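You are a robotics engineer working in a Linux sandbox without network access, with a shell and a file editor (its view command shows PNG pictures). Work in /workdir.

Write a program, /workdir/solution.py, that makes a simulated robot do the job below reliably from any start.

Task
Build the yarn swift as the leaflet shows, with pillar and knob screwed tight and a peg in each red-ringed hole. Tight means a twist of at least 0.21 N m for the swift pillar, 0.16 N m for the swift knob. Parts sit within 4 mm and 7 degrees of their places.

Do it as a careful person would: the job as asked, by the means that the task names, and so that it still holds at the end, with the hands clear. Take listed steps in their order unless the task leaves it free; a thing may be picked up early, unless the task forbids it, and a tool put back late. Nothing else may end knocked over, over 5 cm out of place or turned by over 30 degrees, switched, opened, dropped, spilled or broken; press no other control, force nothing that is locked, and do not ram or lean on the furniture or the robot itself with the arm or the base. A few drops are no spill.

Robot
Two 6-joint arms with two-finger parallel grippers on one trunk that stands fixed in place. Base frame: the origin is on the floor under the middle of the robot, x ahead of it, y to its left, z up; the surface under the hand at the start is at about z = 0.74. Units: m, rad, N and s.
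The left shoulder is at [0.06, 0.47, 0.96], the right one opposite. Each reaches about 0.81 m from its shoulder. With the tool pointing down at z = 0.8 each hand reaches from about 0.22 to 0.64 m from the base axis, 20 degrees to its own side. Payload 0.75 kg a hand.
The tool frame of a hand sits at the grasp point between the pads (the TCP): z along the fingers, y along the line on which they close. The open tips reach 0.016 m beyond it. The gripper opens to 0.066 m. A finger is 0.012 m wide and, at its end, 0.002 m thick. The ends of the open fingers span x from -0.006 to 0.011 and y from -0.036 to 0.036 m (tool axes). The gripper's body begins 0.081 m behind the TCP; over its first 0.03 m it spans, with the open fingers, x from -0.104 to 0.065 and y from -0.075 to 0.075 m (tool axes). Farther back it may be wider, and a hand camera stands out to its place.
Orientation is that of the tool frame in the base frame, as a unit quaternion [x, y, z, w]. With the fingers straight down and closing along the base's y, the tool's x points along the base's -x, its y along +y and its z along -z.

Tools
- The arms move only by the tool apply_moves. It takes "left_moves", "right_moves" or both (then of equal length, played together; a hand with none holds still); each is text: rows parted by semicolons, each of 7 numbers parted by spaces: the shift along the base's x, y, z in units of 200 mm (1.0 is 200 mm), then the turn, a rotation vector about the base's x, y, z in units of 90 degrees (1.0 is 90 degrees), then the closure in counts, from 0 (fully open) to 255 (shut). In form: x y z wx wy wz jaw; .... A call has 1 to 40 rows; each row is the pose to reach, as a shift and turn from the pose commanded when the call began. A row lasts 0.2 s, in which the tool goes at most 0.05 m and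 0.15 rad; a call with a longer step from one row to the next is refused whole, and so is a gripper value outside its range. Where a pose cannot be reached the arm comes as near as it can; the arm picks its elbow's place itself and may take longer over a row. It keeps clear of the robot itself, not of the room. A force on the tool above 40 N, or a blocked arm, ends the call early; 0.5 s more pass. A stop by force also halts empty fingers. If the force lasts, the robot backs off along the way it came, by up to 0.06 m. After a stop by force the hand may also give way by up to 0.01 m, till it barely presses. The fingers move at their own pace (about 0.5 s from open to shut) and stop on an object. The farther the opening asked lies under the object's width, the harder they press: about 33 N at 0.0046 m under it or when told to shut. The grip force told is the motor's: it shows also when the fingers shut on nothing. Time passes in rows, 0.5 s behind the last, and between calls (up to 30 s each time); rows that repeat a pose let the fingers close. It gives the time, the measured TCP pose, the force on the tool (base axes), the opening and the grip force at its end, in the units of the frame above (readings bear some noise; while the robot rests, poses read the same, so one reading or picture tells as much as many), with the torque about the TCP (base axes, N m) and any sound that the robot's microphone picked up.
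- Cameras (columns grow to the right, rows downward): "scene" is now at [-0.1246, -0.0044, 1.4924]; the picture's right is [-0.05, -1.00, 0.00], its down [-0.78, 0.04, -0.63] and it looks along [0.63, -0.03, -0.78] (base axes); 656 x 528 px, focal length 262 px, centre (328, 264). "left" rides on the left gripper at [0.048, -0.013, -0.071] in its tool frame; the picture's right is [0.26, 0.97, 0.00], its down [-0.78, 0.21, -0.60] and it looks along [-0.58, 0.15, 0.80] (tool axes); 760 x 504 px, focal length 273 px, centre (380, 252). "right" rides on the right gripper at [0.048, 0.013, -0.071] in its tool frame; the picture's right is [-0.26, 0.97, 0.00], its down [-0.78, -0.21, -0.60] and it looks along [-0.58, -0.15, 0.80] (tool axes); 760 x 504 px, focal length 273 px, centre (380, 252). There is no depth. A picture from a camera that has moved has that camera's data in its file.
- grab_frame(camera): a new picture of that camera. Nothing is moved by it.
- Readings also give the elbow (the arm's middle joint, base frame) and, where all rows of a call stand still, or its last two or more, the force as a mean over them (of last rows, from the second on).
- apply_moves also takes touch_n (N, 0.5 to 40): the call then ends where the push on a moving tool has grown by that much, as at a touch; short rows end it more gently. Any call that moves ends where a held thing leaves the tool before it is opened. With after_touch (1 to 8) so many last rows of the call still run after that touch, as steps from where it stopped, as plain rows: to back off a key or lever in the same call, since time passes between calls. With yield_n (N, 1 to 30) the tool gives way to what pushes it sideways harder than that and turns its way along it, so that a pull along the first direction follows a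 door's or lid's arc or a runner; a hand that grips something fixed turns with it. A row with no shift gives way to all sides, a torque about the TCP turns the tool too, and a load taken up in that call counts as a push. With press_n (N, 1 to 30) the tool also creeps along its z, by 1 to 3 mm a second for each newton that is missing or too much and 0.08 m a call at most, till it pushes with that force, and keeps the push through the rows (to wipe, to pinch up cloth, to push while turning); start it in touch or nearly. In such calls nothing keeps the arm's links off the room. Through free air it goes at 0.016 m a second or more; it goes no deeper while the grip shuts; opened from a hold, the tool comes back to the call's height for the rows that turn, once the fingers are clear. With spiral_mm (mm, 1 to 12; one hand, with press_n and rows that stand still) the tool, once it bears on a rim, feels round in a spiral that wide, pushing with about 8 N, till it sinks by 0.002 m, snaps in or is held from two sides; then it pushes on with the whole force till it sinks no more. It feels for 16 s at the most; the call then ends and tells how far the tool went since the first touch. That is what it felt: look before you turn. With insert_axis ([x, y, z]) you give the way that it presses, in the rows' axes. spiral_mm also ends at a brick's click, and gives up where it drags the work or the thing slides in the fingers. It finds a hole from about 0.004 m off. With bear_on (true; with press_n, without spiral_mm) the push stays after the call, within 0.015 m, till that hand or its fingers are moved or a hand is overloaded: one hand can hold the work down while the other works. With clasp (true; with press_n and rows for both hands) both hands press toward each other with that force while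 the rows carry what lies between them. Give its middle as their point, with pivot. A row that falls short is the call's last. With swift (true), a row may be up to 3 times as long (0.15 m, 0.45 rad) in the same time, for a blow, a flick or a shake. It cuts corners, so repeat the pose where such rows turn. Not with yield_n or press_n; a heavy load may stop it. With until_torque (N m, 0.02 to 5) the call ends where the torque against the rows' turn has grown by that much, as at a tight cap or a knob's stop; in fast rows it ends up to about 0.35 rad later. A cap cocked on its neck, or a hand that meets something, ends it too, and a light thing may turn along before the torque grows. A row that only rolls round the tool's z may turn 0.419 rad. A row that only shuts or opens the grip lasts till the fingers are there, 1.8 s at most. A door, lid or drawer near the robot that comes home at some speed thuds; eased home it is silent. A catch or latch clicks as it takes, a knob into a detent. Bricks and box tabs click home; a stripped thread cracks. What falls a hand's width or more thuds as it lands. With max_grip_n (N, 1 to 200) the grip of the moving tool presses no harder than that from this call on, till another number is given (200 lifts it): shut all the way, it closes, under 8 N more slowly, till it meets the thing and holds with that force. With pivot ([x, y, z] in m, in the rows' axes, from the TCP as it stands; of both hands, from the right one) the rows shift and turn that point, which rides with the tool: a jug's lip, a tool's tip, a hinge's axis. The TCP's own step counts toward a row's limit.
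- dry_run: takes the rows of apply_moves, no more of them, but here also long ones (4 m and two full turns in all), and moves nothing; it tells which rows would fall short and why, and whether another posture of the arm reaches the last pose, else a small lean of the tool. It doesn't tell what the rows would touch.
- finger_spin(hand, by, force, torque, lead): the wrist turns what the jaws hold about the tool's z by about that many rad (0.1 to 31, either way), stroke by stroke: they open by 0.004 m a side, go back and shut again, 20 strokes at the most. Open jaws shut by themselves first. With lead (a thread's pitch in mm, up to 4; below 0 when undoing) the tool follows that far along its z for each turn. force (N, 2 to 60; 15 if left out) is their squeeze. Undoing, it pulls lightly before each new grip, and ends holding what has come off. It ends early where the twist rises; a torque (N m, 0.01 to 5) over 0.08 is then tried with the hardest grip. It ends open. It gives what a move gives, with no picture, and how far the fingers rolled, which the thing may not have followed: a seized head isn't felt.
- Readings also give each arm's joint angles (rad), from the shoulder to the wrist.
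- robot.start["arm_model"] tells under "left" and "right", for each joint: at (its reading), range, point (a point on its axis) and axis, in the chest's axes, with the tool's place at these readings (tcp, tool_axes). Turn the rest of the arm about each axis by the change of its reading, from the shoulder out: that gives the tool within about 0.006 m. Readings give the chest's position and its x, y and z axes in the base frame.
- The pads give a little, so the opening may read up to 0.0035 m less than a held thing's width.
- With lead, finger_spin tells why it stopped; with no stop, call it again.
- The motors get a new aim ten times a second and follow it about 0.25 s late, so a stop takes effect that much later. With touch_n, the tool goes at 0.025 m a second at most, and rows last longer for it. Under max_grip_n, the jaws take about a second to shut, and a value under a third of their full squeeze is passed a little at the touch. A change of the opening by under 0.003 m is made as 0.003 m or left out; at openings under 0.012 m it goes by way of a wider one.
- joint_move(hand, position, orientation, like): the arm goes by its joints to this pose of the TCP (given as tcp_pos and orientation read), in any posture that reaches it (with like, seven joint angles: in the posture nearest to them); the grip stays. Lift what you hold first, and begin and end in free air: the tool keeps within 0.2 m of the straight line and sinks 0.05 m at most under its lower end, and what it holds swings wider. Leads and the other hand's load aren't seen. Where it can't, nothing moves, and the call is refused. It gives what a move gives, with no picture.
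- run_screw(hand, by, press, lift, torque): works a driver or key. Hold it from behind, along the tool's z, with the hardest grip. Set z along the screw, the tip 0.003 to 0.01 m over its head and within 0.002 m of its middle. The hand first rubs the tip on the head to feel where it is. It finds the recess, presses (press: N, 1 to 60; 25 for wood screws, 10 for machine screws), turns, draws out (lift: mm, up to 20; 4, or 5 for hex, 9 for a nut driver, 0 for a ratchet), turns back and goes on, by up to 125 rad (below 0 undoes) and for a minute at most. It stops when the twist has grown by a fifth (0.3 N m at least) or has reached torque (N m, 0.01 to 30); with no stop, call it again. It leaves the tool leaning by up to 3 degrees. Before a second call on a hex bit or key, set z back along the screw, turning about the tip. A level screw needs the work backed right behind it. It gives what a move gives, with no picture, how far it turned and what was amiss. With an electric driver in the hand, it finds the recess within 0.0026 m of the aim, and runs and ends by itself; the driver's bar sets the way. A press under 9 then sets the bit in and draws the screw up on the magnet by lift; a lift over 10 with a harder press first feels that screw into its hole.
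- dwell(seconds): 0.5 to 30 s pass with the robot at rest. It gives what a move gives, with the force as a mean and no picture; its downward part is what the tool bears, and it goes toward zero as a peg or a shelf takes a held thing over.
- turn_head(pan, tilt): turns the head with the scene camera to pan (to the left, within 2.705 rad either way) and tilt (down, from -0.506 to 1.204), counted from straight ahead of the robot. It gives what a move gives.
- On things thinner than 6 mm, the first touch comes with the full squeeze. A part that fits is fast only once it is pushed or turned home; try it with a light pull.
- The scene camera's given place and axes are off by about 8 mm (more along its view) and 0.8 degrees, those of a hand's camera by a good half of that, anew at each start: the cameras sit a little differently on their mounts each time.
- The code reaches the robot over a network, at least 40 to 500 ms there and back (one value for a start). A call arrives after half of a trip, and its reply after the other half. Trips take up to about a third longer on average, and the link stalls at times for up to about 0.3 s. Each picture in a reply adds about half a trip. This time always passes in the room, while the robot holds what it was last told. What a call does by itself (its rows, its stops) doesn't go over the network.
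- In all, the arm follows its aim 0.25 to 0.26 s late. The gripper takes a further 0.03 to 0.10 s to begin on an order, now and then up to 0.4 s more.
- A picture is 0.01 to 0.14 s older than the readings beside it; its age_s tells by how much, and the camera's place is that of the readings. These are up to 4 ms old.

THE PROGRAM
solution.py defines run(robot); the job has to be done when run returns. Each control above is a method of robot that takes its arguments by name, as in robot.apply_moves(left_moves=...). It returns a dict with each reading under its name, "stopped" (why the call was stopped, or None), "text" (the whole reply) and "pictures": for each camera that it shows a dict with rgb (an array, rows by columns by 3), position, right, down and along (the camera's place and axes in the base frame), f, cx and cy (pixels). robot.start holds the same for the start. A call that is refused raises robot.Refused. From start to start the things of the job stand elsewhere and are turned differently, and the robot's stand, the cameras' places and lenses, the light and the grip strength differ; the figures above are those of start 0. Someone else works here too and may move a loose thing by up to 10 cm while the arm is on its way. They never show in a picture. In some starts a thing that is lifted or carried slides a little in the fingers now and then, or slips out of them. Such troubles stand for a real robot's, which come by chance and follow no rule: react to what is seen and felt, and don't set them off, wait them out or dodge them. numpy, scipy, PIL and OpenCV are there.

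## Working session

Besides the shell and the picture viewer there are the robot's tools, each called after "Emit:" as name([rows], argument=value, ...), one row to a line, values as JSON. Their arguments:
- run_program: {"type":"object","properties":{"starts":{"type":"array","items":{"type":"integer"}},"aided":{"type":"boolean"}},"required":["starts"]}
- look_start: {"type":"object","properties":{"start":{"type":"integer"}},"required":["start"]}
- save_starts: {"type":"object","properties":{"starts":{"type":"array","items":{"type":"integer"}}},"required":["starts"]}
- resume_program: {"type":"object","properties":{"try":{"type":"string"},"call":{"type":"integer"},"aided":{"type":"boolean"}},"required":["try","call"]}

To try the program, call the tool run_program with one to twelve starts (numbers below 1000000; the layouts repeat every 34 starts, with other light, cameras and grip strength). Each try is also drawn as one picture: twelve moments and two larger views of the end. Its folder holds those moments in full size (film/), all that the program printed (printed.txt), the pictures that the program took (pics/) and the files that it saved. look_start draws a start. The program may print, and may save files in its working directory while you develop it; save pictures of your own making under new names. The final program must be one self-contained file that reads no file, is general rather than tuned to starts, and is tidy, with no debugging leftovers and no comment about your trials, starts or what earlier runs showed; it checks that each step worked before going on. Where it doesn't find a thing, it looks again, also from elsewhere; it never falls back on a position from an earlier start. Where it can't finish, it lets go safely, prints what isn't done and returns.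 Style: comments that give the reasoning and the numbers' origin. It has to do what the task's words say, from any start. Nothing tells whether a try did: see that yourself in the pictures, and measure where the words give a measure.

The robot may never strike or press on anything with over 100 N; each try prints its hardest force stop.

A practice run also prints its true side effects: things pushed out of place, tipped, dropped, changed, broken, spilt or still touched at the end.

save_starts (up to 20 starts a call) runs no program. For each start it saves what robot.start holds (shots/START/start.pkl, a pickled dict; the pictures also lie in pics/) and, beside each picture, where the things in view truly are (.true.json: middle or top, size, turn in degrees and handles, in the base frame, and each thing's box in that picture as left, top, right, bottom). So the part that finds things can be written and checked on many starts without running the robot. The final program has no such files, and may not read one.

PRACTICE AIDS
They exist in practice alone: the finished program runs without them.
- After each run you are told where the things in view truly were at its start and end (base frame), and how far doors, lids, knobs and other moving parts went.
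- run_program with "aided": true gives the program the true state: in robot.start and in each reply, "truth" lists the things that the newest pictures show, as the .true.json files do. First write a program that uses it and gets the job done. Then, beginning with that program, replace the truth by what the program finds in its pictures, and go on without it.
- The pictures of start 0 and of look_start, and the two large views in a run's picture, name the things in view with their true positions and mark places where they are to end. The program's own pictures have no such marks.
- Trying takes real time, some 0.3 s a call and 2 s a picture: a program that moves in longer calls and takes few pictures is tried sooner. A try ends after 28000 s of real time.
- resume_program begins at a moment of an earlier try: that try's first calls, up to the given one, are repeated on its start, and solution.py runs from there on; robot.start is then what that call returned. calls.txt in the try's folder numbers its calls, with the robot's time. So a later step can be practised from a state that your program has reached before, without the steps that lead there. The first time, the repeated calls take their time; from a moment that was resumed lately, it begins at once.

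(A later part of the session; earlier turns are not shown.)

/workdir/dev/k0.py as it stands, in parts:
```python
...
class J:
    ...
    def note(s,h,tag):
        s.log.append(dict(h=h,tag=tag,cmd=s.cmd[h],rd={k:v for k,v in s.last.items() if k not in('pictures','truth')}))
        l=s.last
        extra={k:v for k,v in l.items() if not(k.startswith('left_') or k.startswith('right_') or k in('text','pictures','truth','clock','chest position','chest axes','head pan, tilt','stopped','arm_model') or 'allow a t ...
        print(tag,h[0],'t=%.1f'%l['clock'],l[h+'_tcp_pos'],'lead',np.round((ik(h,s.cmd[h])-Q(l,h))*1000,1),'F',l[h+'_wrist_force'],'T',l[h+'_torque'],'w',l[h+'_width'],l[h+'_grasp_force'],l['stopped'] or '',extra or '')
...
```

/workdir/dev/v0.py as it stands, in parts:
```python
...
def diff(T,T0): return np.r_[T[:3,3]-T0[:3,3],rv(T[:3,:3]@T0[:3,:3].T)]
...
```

View /workdir/dev/t.png

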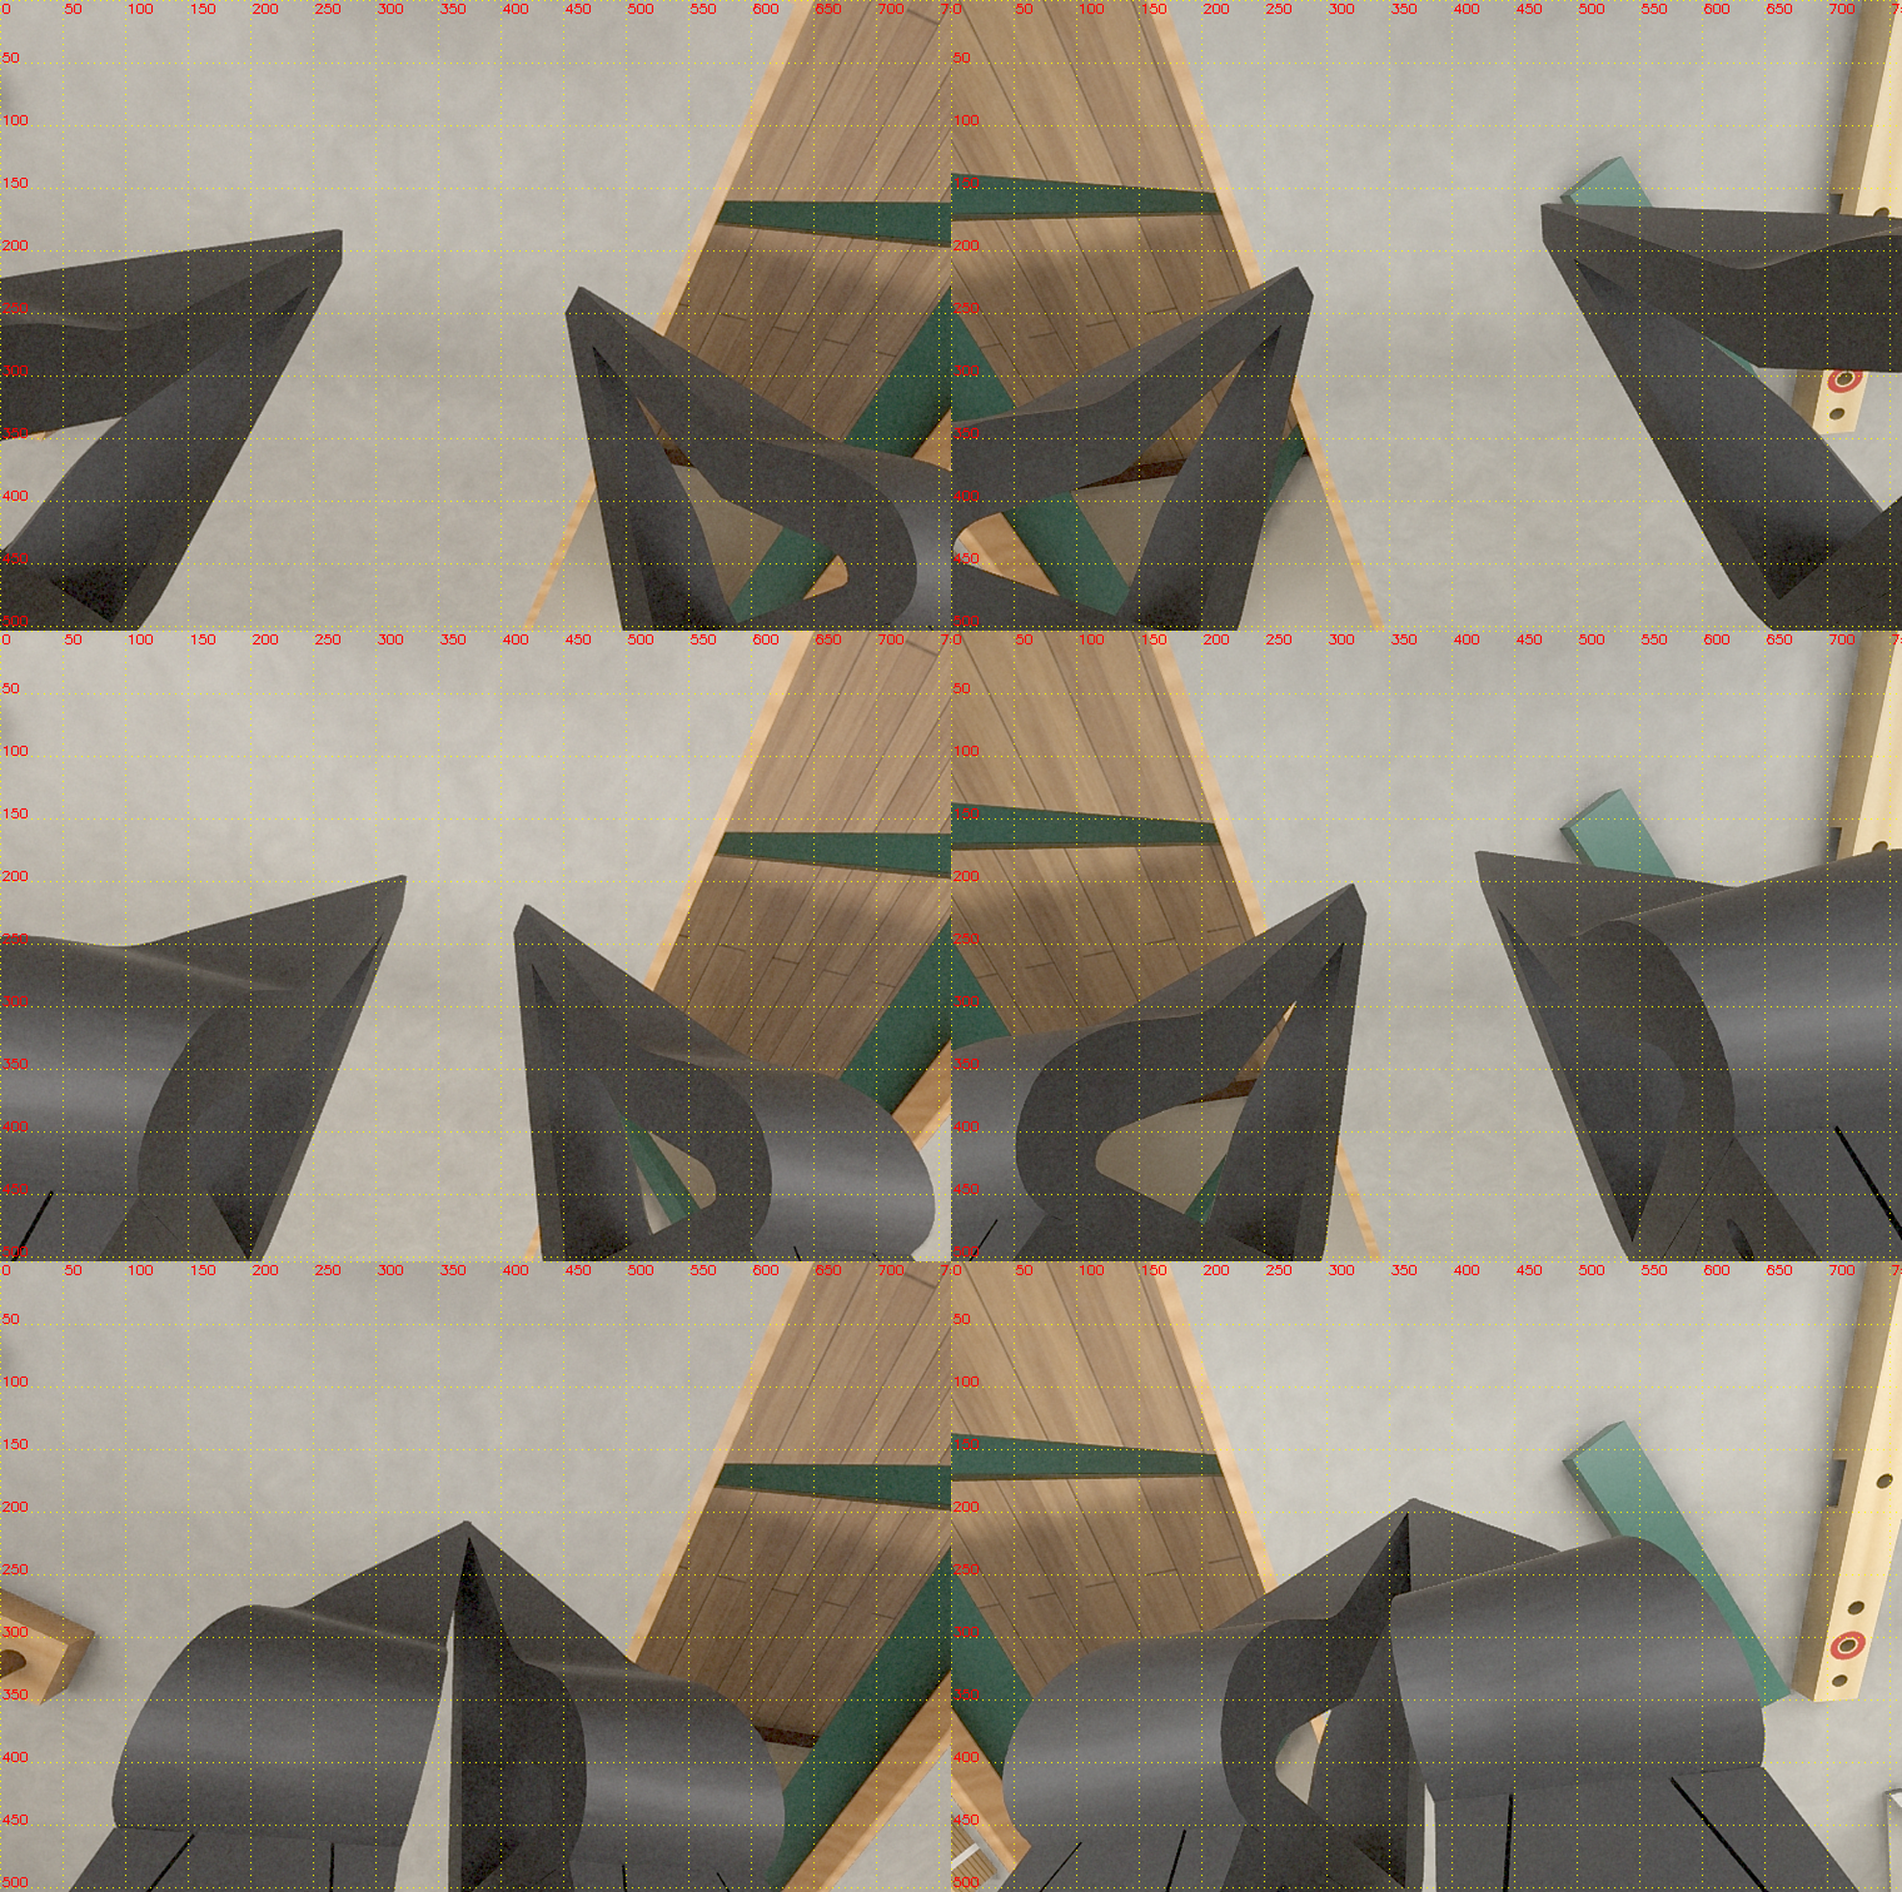

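```bash
mkdir -p /workdir/src; cd /workdir/src
cat > 10_geometry.py <<'E'
import itertools
from dataclasses import dataclass

import cv2
import numpy as np
from scipy.spatial import ConvexHull
from scipy.spatial.transform import Rotation

MM, DEG = 1e-3, np.pi / 180
X, Y, Z = np.eye(3)
TABLE = 0.74  # height of the table top, from the task
inv, norm = np.linalg.inv, np.linalg.norm


class Trouble(Exception):
    """A step did not come off; the text says what was seen."""


# ---------------------------------------------------------------- poses
# A pose is a 4 x 4 matrix; a twist is a small shift followed by a rotation vector.

def pose(place=(0, 0, 0), turn=(0, 0, 0)):
    T = np.eye(4)
    T[:3, :3] = cv2.Rodrigues(np.array(turn, float))[0]
    T[:3, 3] = place
    return T


def turned(axis, angle):
    return pose(turn=axis * angle)


def raised(T, height):
    return pose(Z * height) @ T


def nudge(twist):
    return pose(twist[:3], twist[3:])


def twist_of(T):
    return np.r_[T[:3, 3], Rotation.from_matrix(T[:3, :3]).as_rotvec()]


def step_between(A, B):
    """Shift and turn from A to B along the base's axes, as apply_moves counts them."""
    return np.r_[B[:3, 3] - A[:3, 3], twist_of(B @ inv(A))[3:]]


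def moved(T, points):
    return points @ np.swapaxes(T[..., :3, :3], -1, -2) + (T[:3, 3] if T.ndim == 2 else T[:, None, :3, 3])


def adjoint(T):
    """Takes a twist in T's own axes to one about the origin of the axes that T is given in."""
    A = np.zeros((6, 6))
    A[:3, :3] = A[3:, 3:] = T[:3, :3]
    A[:3, 3:] = np.cross(T[:3, 3], T[:3, :3].T).T
    return A


def unit(v):
    return v / (norm(v, axis=-1, keepdims=True) + 1e-12)


def ramp(value, zero, one):
    return np.clip((value - zero) / (one - zero), 0, 1)


def spread(shift, turn):
    """Six standard deviations from millimetres and degrees, one for all axes or one for each."""
    return np.r_[np.ones(3) * shift * MM, np.ones(3) * turn * DEG]


def heading(direction):
    return np.arctan2(direction[1], direction[0])


def wrapped(angle, period=2 * np.pi):
    return (angle + period / 2) % period - period / 2


# ---------------------------------------------------------------- the arms' geometry
# Lengths and ranges are those of robot.start["arm_model"]. Six of the seven listed joints move:
# base, shoulder, elbow, forearm roll, wrist pitch and tool roll. The right arm's side is +1.

UPPER_ARM, FOREARM, HAND_LENGTH, CRANK = 0.3058, 0.300, 0.200, 0.1965


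def shoulder(side):
    return np.array([0.06, -0.47 * side, 0.96])


def forward(side, q):
    """The tool's pose at the joint angles q, and each joint's twist about the base's origin."""
    T, twists = pose(shoulder(side)), []
    for axis, angle, length in ((side * Z, q[0], 0), (Y, q[1] + CRANK, UPPER_ARM), (Y, q[2] - CRANK, FOREARM),
                                (side * Z, q[3], 0), (Y, q[4], HAND_LENGTH), (side * Z, q[5], 0)):
        twists.append(np.r_[T[:3, 3], T[:3, :3] @ axis])
        T = T @ turned(axis, angle) @ pose(Z * length)
    points, axes = np.split(np.array(twists), 2, axis=1)
    return T, np.c_[np.cross(points, axes), axes].T


def backward(side, T):
    """Joint angles for one tool pose or a stack of them; out of reach, the elbow comes out straight."""
    wrist = T[..., :3, 3] - HAND_LENGTH * T[..., :3, 2] - shoulder(side)
    span = norm(wrist, axis=-1)
    bend = np.arccos(np.clip((span ** 2 - UPPER_ARM ** 2 - FOREARM ** 2) / (2 * UPPER_ARM * FOREARM), -1, 1))
    lean = np.arccos(wrist[..., 2] / span) - np.arctan2(FOREARM * np.sin(bend), UPPER_ARM + FOREARM * np.cos(bend))
    yaw = np.arctan2(wrist[..., 1], wrist[..., 0])
    forearm = Rotation.from_euler("ZY", np.stack([yaw, lean + bend], -1)).as_matrix()
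    R = np.swapaxes(forearm, -1, -2) @ T[..., :3, :3]
    return np.stack([side * yaw, lean - CRANK, bend + CRANK, side * np.arctan2(R[..., 1, 2], R[..., 0, 2]),
                     np.arccos(np.clip(R[..., 2, 2], -1, 1)), side * np.arctan2(R[..., 2, 1], -R[..., 2, 0])], -1)


def tool_pose(place, yaw=0.0, lean=0.0):
    """Fingers down, leaning toward `yaw` by `lean`; the hand's camera is on the side away from `yaw`."""
    return pose(place, Z * yaw) @ turned(Y, np.pi - lean)


E
cat > 20_shapes.py <<'E'
# ---------------------------------------------------------------- shapes
# Sizes are in millimetres, measured in close pictures of the parts and of the fingers.

GREEN, PALE, BROWN, BRASS, WHITE, ORANGE, BLACK = range(7)
SMOOTH, CREASE, MARK = range(3)


def circle(radius, centre, count=32):
    angles = np.arange(count) * 2 * np.pi / count
    radius *= 1 + (np.pi / count) ** 2 / 3  # so that the polygon's mean radius is the one asked for
    return np.c_[radius * np.cos(angles), radius * np.sin(angles), 0 * angles] + centre


def rectangle(x0, x1, y0, y1, z):
    return np.array([(x0, y0, z), (x1, y0, z), (x1, y1, z), (x0, y1, z)], float)


class Shape:
    """Edges to be matched with pictures, and convex solids that hide things and may be bumped into."""

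    def __init__(self, paint):
        self.paint = paint
        self.edges = np.zeros((0, 14))  # both ends, both faces' normals, kind, paint
        self.corners, self.planes = [], []

    def add_edges(self, a, b, left, right, kind=None, paint=None):
        a, b, left, right = (v.reshape(-1, 3) for v in np.broadcast_arrays(a, b, left, right))
        kinds = np.where(np.sum(left * right, 1) < 0.5, CREASE, SMOOTH) if kind is None else np.full(len(a), kind)
        rows = np.c_[a * MM, b * MM, left, right, kinds, np.full(len(a), self.paint if paint is None else paint)]
        convex = np.sum(np.cross(left, right) * (b - a), 1) > 1e-9
        self.edges = np.vstack([self.edges, rows[convex | (kinds == MARK)]])
        return self

    def loft(self, rings, paint=None):
        """A closed surface through rings of points, each counter-clockwise about the way to the next."""
        rings = np.array(rings, float)
        ahead = np.roll(rings, -1, 1)
        sides = unit(np.cross(ahead[1:] - rings[:-1], rings[1:] - ahead[:-1]))
        cap = np.broadcast_to(unit(np.cross(rings[0], ahead[0]).sum(0)), sides[:1].shape)
        faces = np.concatenate([-cap, sides, cap])
        self.add_edges(rings[:-1], rings[1:], np.roll(sides, 1, 1), sides, paint=paint)
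        return self.add_edges(rings, ahead, faces[1:], faces[:-1], paint=paint)

    def solid(self, *rings):
        self.corners.append(np.vstack(rings) * MM)
        self.planes.append(np.unique(ConvexHull(self.corners[-1]).equations.round(7), axis=0))
        points = np.vstack(self.corners)
        self.centre = (points.min(0) + points.max(0)) / 2
        self.radius = norm(points - self.centre, axis=1).max()
        return self

    def box(self, x0, x1, y0, y1, z0, z1):
        return self.solid(rectangle(x0, x1, y0, y1, z0), rectangle(x0, x1, y0, y1, z1))

    def lathe(self, profile, paint=None):
        """A turned part from its (radius, height) outline."""
        for piece in zip(profile, profile[1:]):
            if piece[1][1] > piece[0][1]:
                self.solid(*(circle(r * 0.985, Z * z, 12) for r, z in piece))
        return self.loft([circle(r, Z * z) for r, z in profile], paint)

    def mark(self, radius, centre, normal=Z):
        ring = circle(radius, centre, 20)[::int(normal[2])]
        return self.add_edges(ring, np.roll(ring, -1, 0), normal, normal, MARK)

    def hides(self, points, eye, margin):
        """Which points the solids, grown by the margin, hide from the eye; all in the shape's own axes."""
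        hidden = np.zeros(len(points), bool)
        for planes in self.planes:
            height = points @ planes[:, :3].T + planes[:, 3] - margin
            rate = (eye - points) @ planes[:, :3].T + 1e-15
            crossing = -height / rate
            hidden |= np.where(rate > 0, crossing, 1).min(1) > np.where(rate < 0, crossing, 0).max(1)
        return hidden

    def distance(self, points):
        """A lower bound of each point's distance from the shape, negative inside."""
        return np.min([(points @ planes[:, :3].T + planes[:, 3]).max(-1) for planes in self.planes], 0)


def notched_bar(paint, length, width, height, notch_up, play, chamfer):
    end, wall = length / 2, width / 2 + play
    half = [(end, 0), (end, height), (wall + chamfer, height), (wall, height - chamfer), (wall, height / 2)]
    outline = half + [(-x, z) for x, z in half[::-1]]
    if not notch_up:
        outline = [(x, height - z) for x, z in outline[::-1]]
    bar = Shape(paint).loft([[(x, y, z) for x, z in outline] for y in (width / 2, -width / 2)])
    floor = 0 if notch_up else height / 2
    bar.box(-end, end, -width / 2, width / 2, floor, floor + height / 2)
    for x0, x1 in ((-end, -wall - chamfer / 2), (wall + chamfer / 2, end)):
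        bar.box(x0, x1, -width / 2, width / 2, 0, height)
    return bar


def swift_arm(notch_up):
    arm = notched_bar(PALE, 320, 30, 18, notch_up, 0.4, 1.5).mark(4.4, (0, 0, 9 if notch_up else 18))
    for sign in (-1, 1):
        for x in (85, 114, 143):
            arm.mark(5.1, (sign * x, 0, 18))
        arm.mark(11.3, (sign * 114, 0, 18))
    return arm


def finger_shape(sign):
    """One finger, with its pad in the plane y = 0 of the tool's axes and its back toward sign * y."""
    def section(x0, x1, y0, y1, z):
        return rectangle(x0, x1, *sorted((sign * y0, sign * y1)), z)
    tip, root = section(*FINGER_TIP), section(*FINGER_ROOT)
    return Shape(BLACK).loft([root, tip]).solid(root, tip).solid(*(section(*s) for s in FINGER_BULGE))


FINGER_TIP, FINGER_ROOT = (-6, 6, 0, 2, 16), (-13, 15, 1, 16, -22)
FINGER_BULGE = (-13, 16, 1, 17, -20), (-19, 36, 1, 26, -48), (-19, 36, 1, 26, -81)
FINGERS = {sign: finger_shape(sign) for sign in (-1, 1)}

STUDDED_FOOT = notched_bar(GREEN, 240, 36, 22, True, 0.5, 2).lathe([(3, 11), (3, 33), (2, 34)], BRASS)
CROSS_FOOT = notched_bar(GREEN, 240, 36, 22, False, 0.5, 2).mark(3.8, (0, 0, 22))
LOWER_ARM, UPPER_ARM_BAR = swift_arm(True), swift_arm(False)
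PILLAR = (Shape(BROWN).lathe([(15, 0), (15, 34), (11, 40), (16, 46), (16, 50)])
          .lathe([(4, 50), (4, 78), (3, 79), (3, 87.5), (2, 89)], BRASS))
RING = Shape(WHITE).lathe([(17, 0), (17, 9)]).mark(4.3, (0, 0, 9))
KNOB = Shape(BROWN).lathe([(13, 0), (13, 12), (14, 17), (11.5, 21), (5, 24)])
PEG = Shape(BROWN).lathe([(4.8, 0), (4.8, 16), (7.5, 16), (7.5, 60), (6, 77), (9, 88), (9, 94), (5, 99)])
BLOCK = Shape(ORANGE).loft([rectangle(-100, 100, -30, 30, z) for z in (0, 20)]).box(-100, 100, -30, 30, 0, 20)


E
cat > 30_vision.py <<'E'
# ---------------------------------------------------------------- pictures

def camera_pose(picture):
    T = pose(picture["position"])
    T[:3, :3] = Rotation.from_matrix(np.c_[picture["right"], picture["down"], picture["along"]]).as_matrix()
    return T


def read(image, pixels):
    pixels = pixels.astype(np.float32)
    return cv2.remap(image, pixels[..., 0], pixels[..., 1], cv2.INTER_LINEAR, borderMode=cv2.BORDER_REPLICATE)


class View:
    """A picture, and for each paint a map of how well each pixel's colour agrees with it."""

    def __init__(self, picture):
        self.focal, self.middle = picture["f"], np.array([picture["cx"], picture["cy"]]) - 0.5
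        self.size = np.array(picture["rgb"].shape[1::-1])
        image = cv2.GaussianBlur(picture["rgb"].astype(np.float32), (0, 0), 0.6) + 4
        # The grey table fills most of any picture, so it sets the white balance and the exposure.
        some = image[::4, ::4].reshape(-1, 3)
        some = some[(some.mean(1) > 45) & (some.max(1) < 250)]
        tints, tint = np.log(some[:, ::2] / some[:, 1:2]), np.zeros(2)
        for width in (0.3, 0.2, 0.1, 0.06):
            grey = np.argsort(norm(tints - tint, axis=1))[:max(200, np.sum(norm(tints - tint, axis=1) < width))]
            tint = np.median(tints[grey], 0)
        self.image = image / (np.exp([tint[0], 0, tint[1]]) * np.median(some[grey, 1])).astype(np.float32)
        red, blue = (np.log(self.image[..., k] / self.image[..., 1]) for k in (0, 2))
        light = self.image.mean(2)
        self.neutral = ramp(np.hypot(red, blue), 0.2, 0.1)
        around = cv2.resize(cv2.medianBlur(cv2.resize(light * 100, None, fx=0.125, fy=0.125).astype(np.uint8), 25),
                            tuple(self.size.tolist())) / np.float32(100)
        self.paints = [ramp(red, -0.05, -0.2),
                       ramp(blue, -0.12, -0.25) * ramp(red, 0.35, 0.25) * ramp(light, 0.3, 0.45),
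                       ramp(red, 0.13, 0.28) * ramp(red + blue, -0.17, 0.0),
                       ramp(red + blue, -0.15, -0.35),
                       self.neutral * ramp(light / np.maximum(around, 0.6), 1.05, 1.25),
                       ramp(red, 0.15, 0.27) * ramp(blue, -0.25, -0.4) * ramp(light, 0.35, 0.5),
                       ramp(light, 0.45, 0.3) * ramp(np.hypot(red, blue), 0.35, 0.2)]
        self.light, self.red, self.blue = light, red, blue

    def project(self, points):
        return points[..., :2] / np.maximum(points[..., 2:], MM) * self.focal + self.middle

    def shows(self, points, border=4):
        pixels = self.project(points)
        return (points[..., 2] > 0.02) & ((pixels > border) & (pixels < self.size - 1 - border)).all(-1)

    def paint(self, paints, pixels, maps=None):
        """Row by row, the agreement of the pixels with that row's paint."""
        values = np.zeros(pixels.shape[:2], np.float32)
        for paint in np.unique(paints):
            values[paints == paint] = read((maps or self.paints)[paint], pixels[paints == paint])
        return values


class Outline:
    """Points along those edges of a shape that the camera sees, with T the shape's pose in the camera's axes."""

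    def __init__(self, view, shape, T, others, most=260):
        eye = inv(T)[:3, 3]
        sight = eye - shape.edges[:, :3]
        left, right = (np.sum(shape.edges[:, k:k + 3] * sight, 1) > 0 for k in (6, 9))
        seen = (left != right) | (left & right & (shape.edges[:, 12] != SMOOTH))
        edges, rim = shape.edges[seen], (left != right)[seen]
        along = edges[:, 3:6] - edges[:, :3]
        pixels = norm(along, axis=1) * view.focal / norm(sight[seen] - along / 2, axis=1)
        ends = np.cumsum(pixels * np.where(edges[:, 12] == MARK, 1.5, 1))
        gap = max(2.0, ends[-1] / 3 / most)
        spots = np.arange(gap / 2, ends[-1], gap)
        index = np.searchsorted(ends, spots)
        edges, rim, along = edges[index], rim[index], along[index]
        points = edges[:, 3:6] - along * ((ends[index] - spots) / np.diff(ends, prepend=0)[index])[:, None]
        keep = np.flatnonzero(view.shows(moved(T, points)))
        keep = keep[~shape.hides(points[keep], eye, -0.25 * MM)]
        for other, place, margin in others:
            here = moved(T, points[keep])
            near = norm(np.cross(unit(here), moved(place, other.centre)), axis=1) < other.radius + margin
            if near.any():
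                back = inv(place)
                keep = np.delete(keep, np.flatnonzero(near)[other.hides(moved(back, here[near]), back[:3, 3], margin)])
        keep = keep[::1 + len(keep) // (2 * most)]
        self.points, self.rim, self.paints = points[keep], rim[keep], edges[keep, 13].astype(int)
        here = moved(T, self.points)
        self.pixels = view.project(here)
        # How each pixel moves with a twist of the shape.
        slope = (np.eye(3)[:2] - here[:, :2, None] / here[:, 2, None, None] * Z) * view.focal / here[:, 2, None, None]
        slope = slope @ T[:3, :3]
        self.flow = np.concatenate([slope, np.cross(self.points[:, None], slope)], 2)
        self.normals = unit(np.einsum("nij,nj->ni", slope, along[keep])[:, ::-1] * [1, -1])
        outward = np.einsum("nij,nj,ni->n", slope, edges[keep, 6:9] + edges[keep, 9:12], self.normals)
        self.normals *= np.where(self.rim & (outward < 0), -1, 1)[:, None]
        self.across = np.einsum("ni,nij->nj", self.normals, self.flow)

    def doubt(self, covariance):
        """How far, in pixels, the outline may lie from where it is drawn (one standard deviation)."""
        return np.sqrt(np.percentile(np.sum(self.across @ covariance * self.across, 1), 90))


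def rough_match(view, outline, covariance):
    """The likely twist that has the shape's paint inside its rim and not outside, by narrowing random trials."""
    rim = np.flatnonzero(outline.rim)
    rim = rim[::1 + len(rim) // 90]
    random, root = np.random.default_rng(0), np.linalg.cholesky(covariance)
    trials = random.normal(size=(1500, 6)) * 1.3
    for width in np.geomspace(np.clip(outline.doubt(covariance) / 4, 1.5, 5), 1.5, 4):
        maps = {paint: cv2.GaussianBlur(view.paints[paint], (0, 0), width * 0.7) for paint in set(outline.paints)}
        pixels = outline.pixels[rim, None] + np.einsum("nij,kj->nki", outline.flow[rim], trials @ root.T, optimize=True)
        inner, outer = (view.paint(outline.paints[rim], pixels + side * width * outline.normals[rim, None], maps)
                        for side in (-1, 1))
        best = trials[np.argsort(0.004 * np.sum(trials ** 2, 1) - (inner - 0.8 * outer).mean(0))[:12]]
        trials = np.repeat(best, 60, 0) + random.normal(size=(720, 6)) * min(0.5, width / outline.doubt(covariance))
        trials[::60] = best
    return root @ best[0]


def find_edges(view, outline, reach):
    """For each point of the outline: how far along its normal the picture's edge lies, and how surely."""
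    steps = np.arange(-reach - 2.5, reach + 2.6, 0.5)
    pixels = outline.pixels[:, None] + steps[:, None] * outline.normals[:, None]
    colours, paint = read(view.image, pixels), view.paint(outline.paints, pixels)
    steps, inner, outer = steps[5:-5], paint[:, :-10], paint[:, 10:]
    contrast = norm(colours[:, 6:-4] - colours[:, 4:-6], axis=2)
    peak = np.zeros(contrast.shape, bool)
    peak[:, 1:-1] = (contrast[:, 1:-1] >= contrast[:, :-2]) & (contrast[:, 1:-1] > contrast[:, 2:])
    doubt = 0.1 if reach > 4 else 0.5  # close by, the edge's place counts for more than its colours
    fitting = np.where(outline.rim[:, None], (doubt + inner) * (1 + doubt - outer) / (1 + doubt) ** 2,
                       (doubt + np.maximum(inner, outer)) / (1 + doubt))
    strength = contrast ** 2 / (contrast ** 2 + 0.06 ** 2)  # the table's mottle stays under 0.03
    score = peak * (contrast > 0.035) * strength * fitting * np.exp(-0.5 * (steps / reach) ** 2)
    rows, best = np.arange(len(score)), np.clip(score.argmax(1), 1, len(steps) - 2)
    before, top, after = (contrast[rows, best + k] for k in (-1, 0, 1))
    offset = steps[best] + np.clip(0.25 * (before - after) / np.minimum(before - 2 * top + after, -1e-9), -0.5, 0.5)
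    weight = strength[rows, best] * np.sqrt(fitting[rows, best]) * (score[rows, best] > 0.03)
    return offset, weight, np.where(outline.rim, inner[rows, best], np.maximum(inner, outer)[rows, best])


@dataclass
class Match:
    T: np.ndarray  # the shape's pose in the camera's axes
    information: np.ndarray  # what the picture tells about a twist of it
    support: float  # share of the outline that lies on an edge of the picture
    colour: float  # share that has the right paint beside it
    surprise: float  # distance from the expected pose, in standard deviations


def match_shape(view, shape, expected, covariance, others):
    """Fits the shape's edges to the picture, from coarse to fine. None if too little of it is in view."""
    T, outline = expected, Outline(view, shape, expected, others)
    if outline.rim.sum() < 12:
        return None
    doubt, stiffness = outline.doubt(covariance), inv(covariance)
    if doubt > 2.5:
        T = T @ nudge(rough_match(view, outline, covariance))
    for reach in (9, 6, 4, 3, 2, 2) if doubt > 6 else (6, 4, 3, 2, 2) if doubt > 1.2 else (3, 2, 2):
        outline = Outline(view, shape, T, others)
        if outline.rim.sum() < 12:
            return None
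        offset, weight, colour = find_edges(view, outline, reach)
        weight = weight * (outline.rim | (reach < 5))
        drift, twist = twist_of(inv(expected) @ T), np.zeros(6)
        for scale in np.geomspace(reach / 2, max(0.4, reach / 7), 5):
            # Neighbouring points err alike, so each counts as if good to a pixel only.
            trust = weight / (1 + ((offset - outline.across @ twist) / scale) ** 2) / max(1.0, scale) ** 2
            information = outline.across.T @ (outline.across * trust[:, None])
            twist = np.linalg.solve(information + stiffness, outline.across.T @ (trust * offset) - stiffness @ drift)
        T = T @ nudge(twist)
    on_edge = (weight > 0) & (abs(offset - outline.across @ twist) < 0.9)
    share = np.where(outline.rim, 1, 0.4)  # creases are often too faint to see
    drift = twist_of(inv(expected) @ T)
    return Match(T, information, np.average(on_edge, weights=share), np.average(colour, weights=share),
                 np.sqrt(drift @ stiffness @ drift))


# ---------------------------------------------------------------- what is believed to be where

class Belief:
    """One Kalman filter over the errors of the joints, of the cameras' mounts and of the things' poses."""

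    def __init__(self, size=240):
        self.x, self.P, self.used = np.zeros(size), np.zeros((size, size)), 0

    def reserve(self, sigma):
        index = slice(self.used, self.used + len(sigma))
        self.used += len(sigma)
        self.restart(index, np.diag(np.square(sigma)))
        return index

    def restart(self, index, covariance):
        self.x[index] = self.P[index] = self.P[:, index] = 0
        self.P[index, index] = covariance

    def measure(self, rows, misses, sigma):
        gain = self.P @ rows.T @ inv(rows @ self.P @ rows.T + np.diag(np.square(sigma)))
        self.x += gain @ misses
        self.shrink(gain @ rows @ self.P)

    def shrink(self, amount):
        self.P -= (amount + amount.T) / 2

    def relative(self, frame, base):
        """The frame's pose in the base's axes, and the twist of it that each error causes."""
        T = frame.pose()
        return inv(base.pose()) @ T, adjoint(inv(T)) @ (frame.twists() - base.twists())

    def expect(self, frame, camera):
        """Where the camera should see the frame; one picture is trusted to 0.15 mm and 0.1 degrees at best."""
        T, rows = self.relative(frame, camera)
        floor = spread(0.1 + 0.6 * norm(T[:3, 3]), 0.1) ** 2
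        return T, rows, rows @ self.P @ rows.T + np.diag(floor)

    def absorb(self, frame, camera, match):
        before = self.x.copy()
        for _ in range(3):
            T, rows, covariance = self.expect(frame, camera)
            miss = twist_of(inv(T) @ match.T) + rows @ (self.x - before)
            self.x = before + self.P @ rows.T @ np.linalg.solve(covariance, miss)
        joint = match.information @ inv(np.eye(6) + covariance @ match.information)
        self.shrink(self.P @ rows.T @ joint @ rows @ self.P)


class Room:
    """The base frame, on which every chain of frames ends."""

    def __init__(self, belief):
        self.belief = belief

    def pose(self):
        return np.eye(4)

    def twists(self):
        return np.zeros((6, len(self.belief.x)))


class Frame:
    """A pose that is known only so well and rides on a parent: the room, a hand or another frame."""

    def __init__(self, parent, local, sigma):
        self.belief, self.parent, self.rest = parent.belief, parent, local
        self.index = self.belief.reserve(sigma)

    def local(self):
        return self.rest @ nudge(self.belief.x[self.index])

    def pose(self):
        return self.parent.pose() @ self.local()

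    def twists(self):
        twists = self.parent.twists()
        twists[:, self.index] += adjoint(self.pose())
        return twists

    def covariance(self, sigma, axes):
        back = np.kron(np.eye(2), self.pose()[:3, :3].T @ axes.pose()[:3, :3])
        return back @ np.diag(np.square(sigma)) @ back.T

    def put(self, parent, local, sigma):
        """Forgets what was known. The new doubt is given along the parent's axes."""
        self.parent, self.rest = parent, local
        self.belief.x[self.index] = 0
        self.belief.restart(self.index, self.covariance(sigma, parent))

    def loosen(self, sigma, axes=None):
        self.belief.P[self.index, self.index] += self.covariance(sigma, axes or self.parent)

    def hand_over(self, parent):
        """Lets the frame ride on another parent from where it is now."""
        self.rest, rows = self.belief.relative(self, parent)
        self.parent = parent
        self.belief.x[self.index] = 0
        self.belief.P[self.index] = rows @ self.belief.P
        self.belief.P[:, self.index] = self.belief.P @ rows.T

    def pin(self, point, direction, value, sigma):
        """Tells the filter how far along one of the parent's directions a point of the frame lies."""
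        T, rows = self.belief.relative(self, self.parent)
        own = direction @ T[:3, :3]
        self.belief.measure(np.r_[own, np.cross(point, own)][None] @ rows, [value - direction @ moved(T, point)], [sigma])


E
cat > /workdir/dev/build.py <<'E'
import glob,sys
src=''.join(open(f).read() for f in sorted(glob.glob('/workdir/src/*.py')))
open('/workdir/dev/sol.py','w').write(src)
E
cat > /workdir/dev/dv.py <<'E'
import sys,pickle,time; sys.path.insert(0,'/workdir/dev')
from sol import *
np.set_printoptions(precision=2,suppress=True,linewidth=200)
def draw(pic,items,s=1.5,gamma=0.75,others=()):
    v=View(pic); im=cv2.resize(pic['rgb'][:,:,::-1],None,fx=s,fy=s,interpolation=cv2.INTER_CUBIC); im=(255*(im/255.)**gamma).astype(np.uint8)
    for it in items:
        shape,T=it[:2]; o=Outline(v,shape,T,it[2] if len(it)>2 else others); col=it[3] if len(it)>3 else None
        for p,k in zip(o.pixels,o.rim): cv2.circle(im,tuple(np.round(((p+0.5)*s-0.5)*16).astype(int)),12,col or ((0,0,255) if k else (255,128,0)),-1,cv2.LINE_AA,4)
    return im
def sheet(ims,cols,out='/workdir/dev/t.png'):
    ims=list(ims); h=max(i.shape[0] for i in ims); w=max(i.shape[1] for i in ims)
    ims=[np.pad(i,((0,h-i.shape[0]),(0,w-i.shape[1]),(0,0))) for i in ims]
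    while len(ims)%cols: ims.append(ims[0]*0)
    cv2.imwrite(out,np.vstack([np.hstack(ims[i:i+cols]) for i in range(0,len(ims),cols)]))
SIDE={'left':-1,'right':1}
def Q(rd,h): return np.delete(np.array(rd[h+'_joint angles']),2)
E
cd /workdir/dev; python3 build.py; export OMP_NUM_THREADS=1; cat > t10.py <<'E'
from dv import *
import sol
from scipy.optimize import least_squares
L=[l for l in pickle.load(open('/workdir/runs/008_start30/log.pkl','rb')) if 'pic' in l][:10]
V=[View(l['pic']) for l in L]
M={}
for l in L:
    h=l['h']; M[h]=inv(forward(SIDE[h],Q(l['rd'],h))[0])@camera_pose(l['pic'])
print({h:twist_of(M[h])*1000 for h in M}); print(L[0]['pic']['right'],L[0]['pic']['position'])
def lines(p,w):
    # tip x0,x1,y0,y1 ; root x0,x1,y0,y1 at z=-14
    out=[]
    for s in(-1,1):
        t=rectangle(p[0],p[1],p[2],p[3],16); r=rectangle(p[4],p[5],p[6],p[7],-14)
        f=lambda P:(P*[1,s,1]+[0,s*w*500,0])*MM
        out.append((f(t),f(r)))
    return out
D=[cv2.GaussianBlur(v.paints[BLACK],(0,0),.5) for v in V]
def res(x,reach,pts=None):
    out=[];k=0;new=[]
    for i,(l,v) in enumerate(zip(L,V)):
        h=l['h']; w=l['rd'][h+'_width']
        if w<0.03: continue
        C=inv(M[h]@nudge(x[8:14]*MM if h=='left' else x[14:20]*MM))
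        for t,r in lines(x[:8],w):
            P=v.project(moved(C,np.vstack([t,r]))); hull=cv2.convexHull(P.astype('f'),returnPoints=False)[:,0] if pts is None else pts[k][0]
            c=P.mean(0); rec=[]
            for j,(a,b) in enumerate(zip(hull,np.roll(hull,-1))):
                if a>3 and b>3: rec.append(None); continue
                n=unit((P[b]-P[a])[::-1]*[1,-1]); n*=np.sign(n@(P[a]-c))
                if pts is None:
                    m=max(2,int(norm(P[b]-P[a])/4)); q=P[a]+(P[b]-P[a])*((np.arange(m)+.5)/m)[:,None]
                    st=np.arange(-reach,reach+.1,.25); pr=read(v.light,q[:,None]+st[:,None]*n); g=pr[:,4:]-pr[:,:-4]
                    e=q+st[2:-2][g.argmax(1)][:,None]*n; e=e[g.max(1)>.08]; rec.append(e)
                else: e=pts[k][1][j]
                out.append((e-P[a])@n)
            new.append((hull,rec)); k+=1
    if pts is None: return new
    return np.r_[np.concatenate(out),(x-x0)/sig]
x0=np.r_[-6,6,0,2,-11,13,1,13,np.zeros(12)]; sig=np.r_[.2,.2,.3,.5,3,3,1,3,np.tile([4,4,4,7,7,7],2)]; x=x0.copy()
for reach in(30,20,12,6,3,2,2):
    pts=res(x,reach); s=least_squares(res,x,args=(reach,pts),loss='cauchy',f_scale=max(.4,reach/6)); x=s.x
    print(reach,x,np.median(abs(s.fun)),len(s.fun))
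ims=[]
for i in(0,2,3,5,7,8):
    l=L[i]; h=l['h']; C=inv(M[h]@nudge(x[8:14]*MM if h=='left' else x[14:20]*MM)); im=draw(l['pic'],[],1.2,.5)
    for t,r in lines(x[:8],l['rd'][h+'_width']):
        P=V[i].project(moved(C,np.vstack([t,r]))); cv2.polylines(im,[(cv2.convexHull(((P+.5)*1.2-.5).astype('f'))*16).astype(int)],True,(0,0,255),1,cv2.LINE_AA,4)
    for s in(-1,1):
        P=V[i].project(moved(C@pose(Y*s*l['rd'][h+'_width']/2),FINGERS[s].corners[1])); cv2.polylines(im,[(cv2.convexHull(((P+.5)*1.2-.5).astype('f'))*16).astype(int)],True,(0,255,0),1,cv2.LINE_AA,4)
    ims.append(im)
sheet(ims,2); pickle.dump((M,x),open('fing.pkl','wb'))
E
python3 t10.py
```

```text
{'left': array([  47.95,  -11.59,  -71.63, -544.35, -419.8 , 1262.54]), 'right': array([  48.7 ,   13.16,  -71.13, -449.58, -582.73, 1761.03])}
[-0.24  0.97  0.09] [0.38 0.49 1.  ]
30 [ -5.2    5.39   0.19   2.38 -15.46  11.82   2.84  14.15   1.91  -2.12   3.68   1.15   5.22   3.88   2.23   4.53   8.67   6.67  -1.89   2.26] 0.30716352280302894 531
20 [ -4.35   5.78   0.09   1.89 -14.37  11.93   2.78  14.66   2.21  -2.47   2.94  -2.82   3.53   3.57   1.64   4.56   6.74   1.29   2.84   1.87] 0.18756016892008157 623
12 [ -4.08   5.95   0.02   1.73 -14.34  12.06   2.8   14.64   2.14  -2.7    2.99  -4.07   4.48   3.68   1.76   4.4    6.85   1.49   1.     1.17] 0.19367312704130976 618
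6 [ -4.02   6.     0.     1.66 -14.24  12.1    2.77  14.62   2.    -2.66   3.02  -3.09   6.04   3.86   1.67   4.35   6.84   1.24   1.9    1.68] 0.21567424981217043 621
3 [ -4.     6.    -0.02   1.59 -14.44  12.03   2.83  14.81   1.84  -2.79   3.1   -4.2    7.54   3.84   1.79   4.33   6.91   1.27   0.68   1.35] 0.22771721860654606 618
2 [ -3.96   6.    -0.03   1.59 -14.41  12.09   2.82  14.75   2.01  -2.88   3.09  -5.19   5.84   3.55   1.8    4.26   6.96   0.73   0.53   1.  ] 0.220565991590745 623
2 [ -4.     6.    -0.01   1.54 -14.39  12.11   2.84  14.69   1.97  -2.84   3.03  -5.1    6.29   3.47   1.73   4.31   6.86   0.96   1.3    1.19] 0.2169504192720812 623
```

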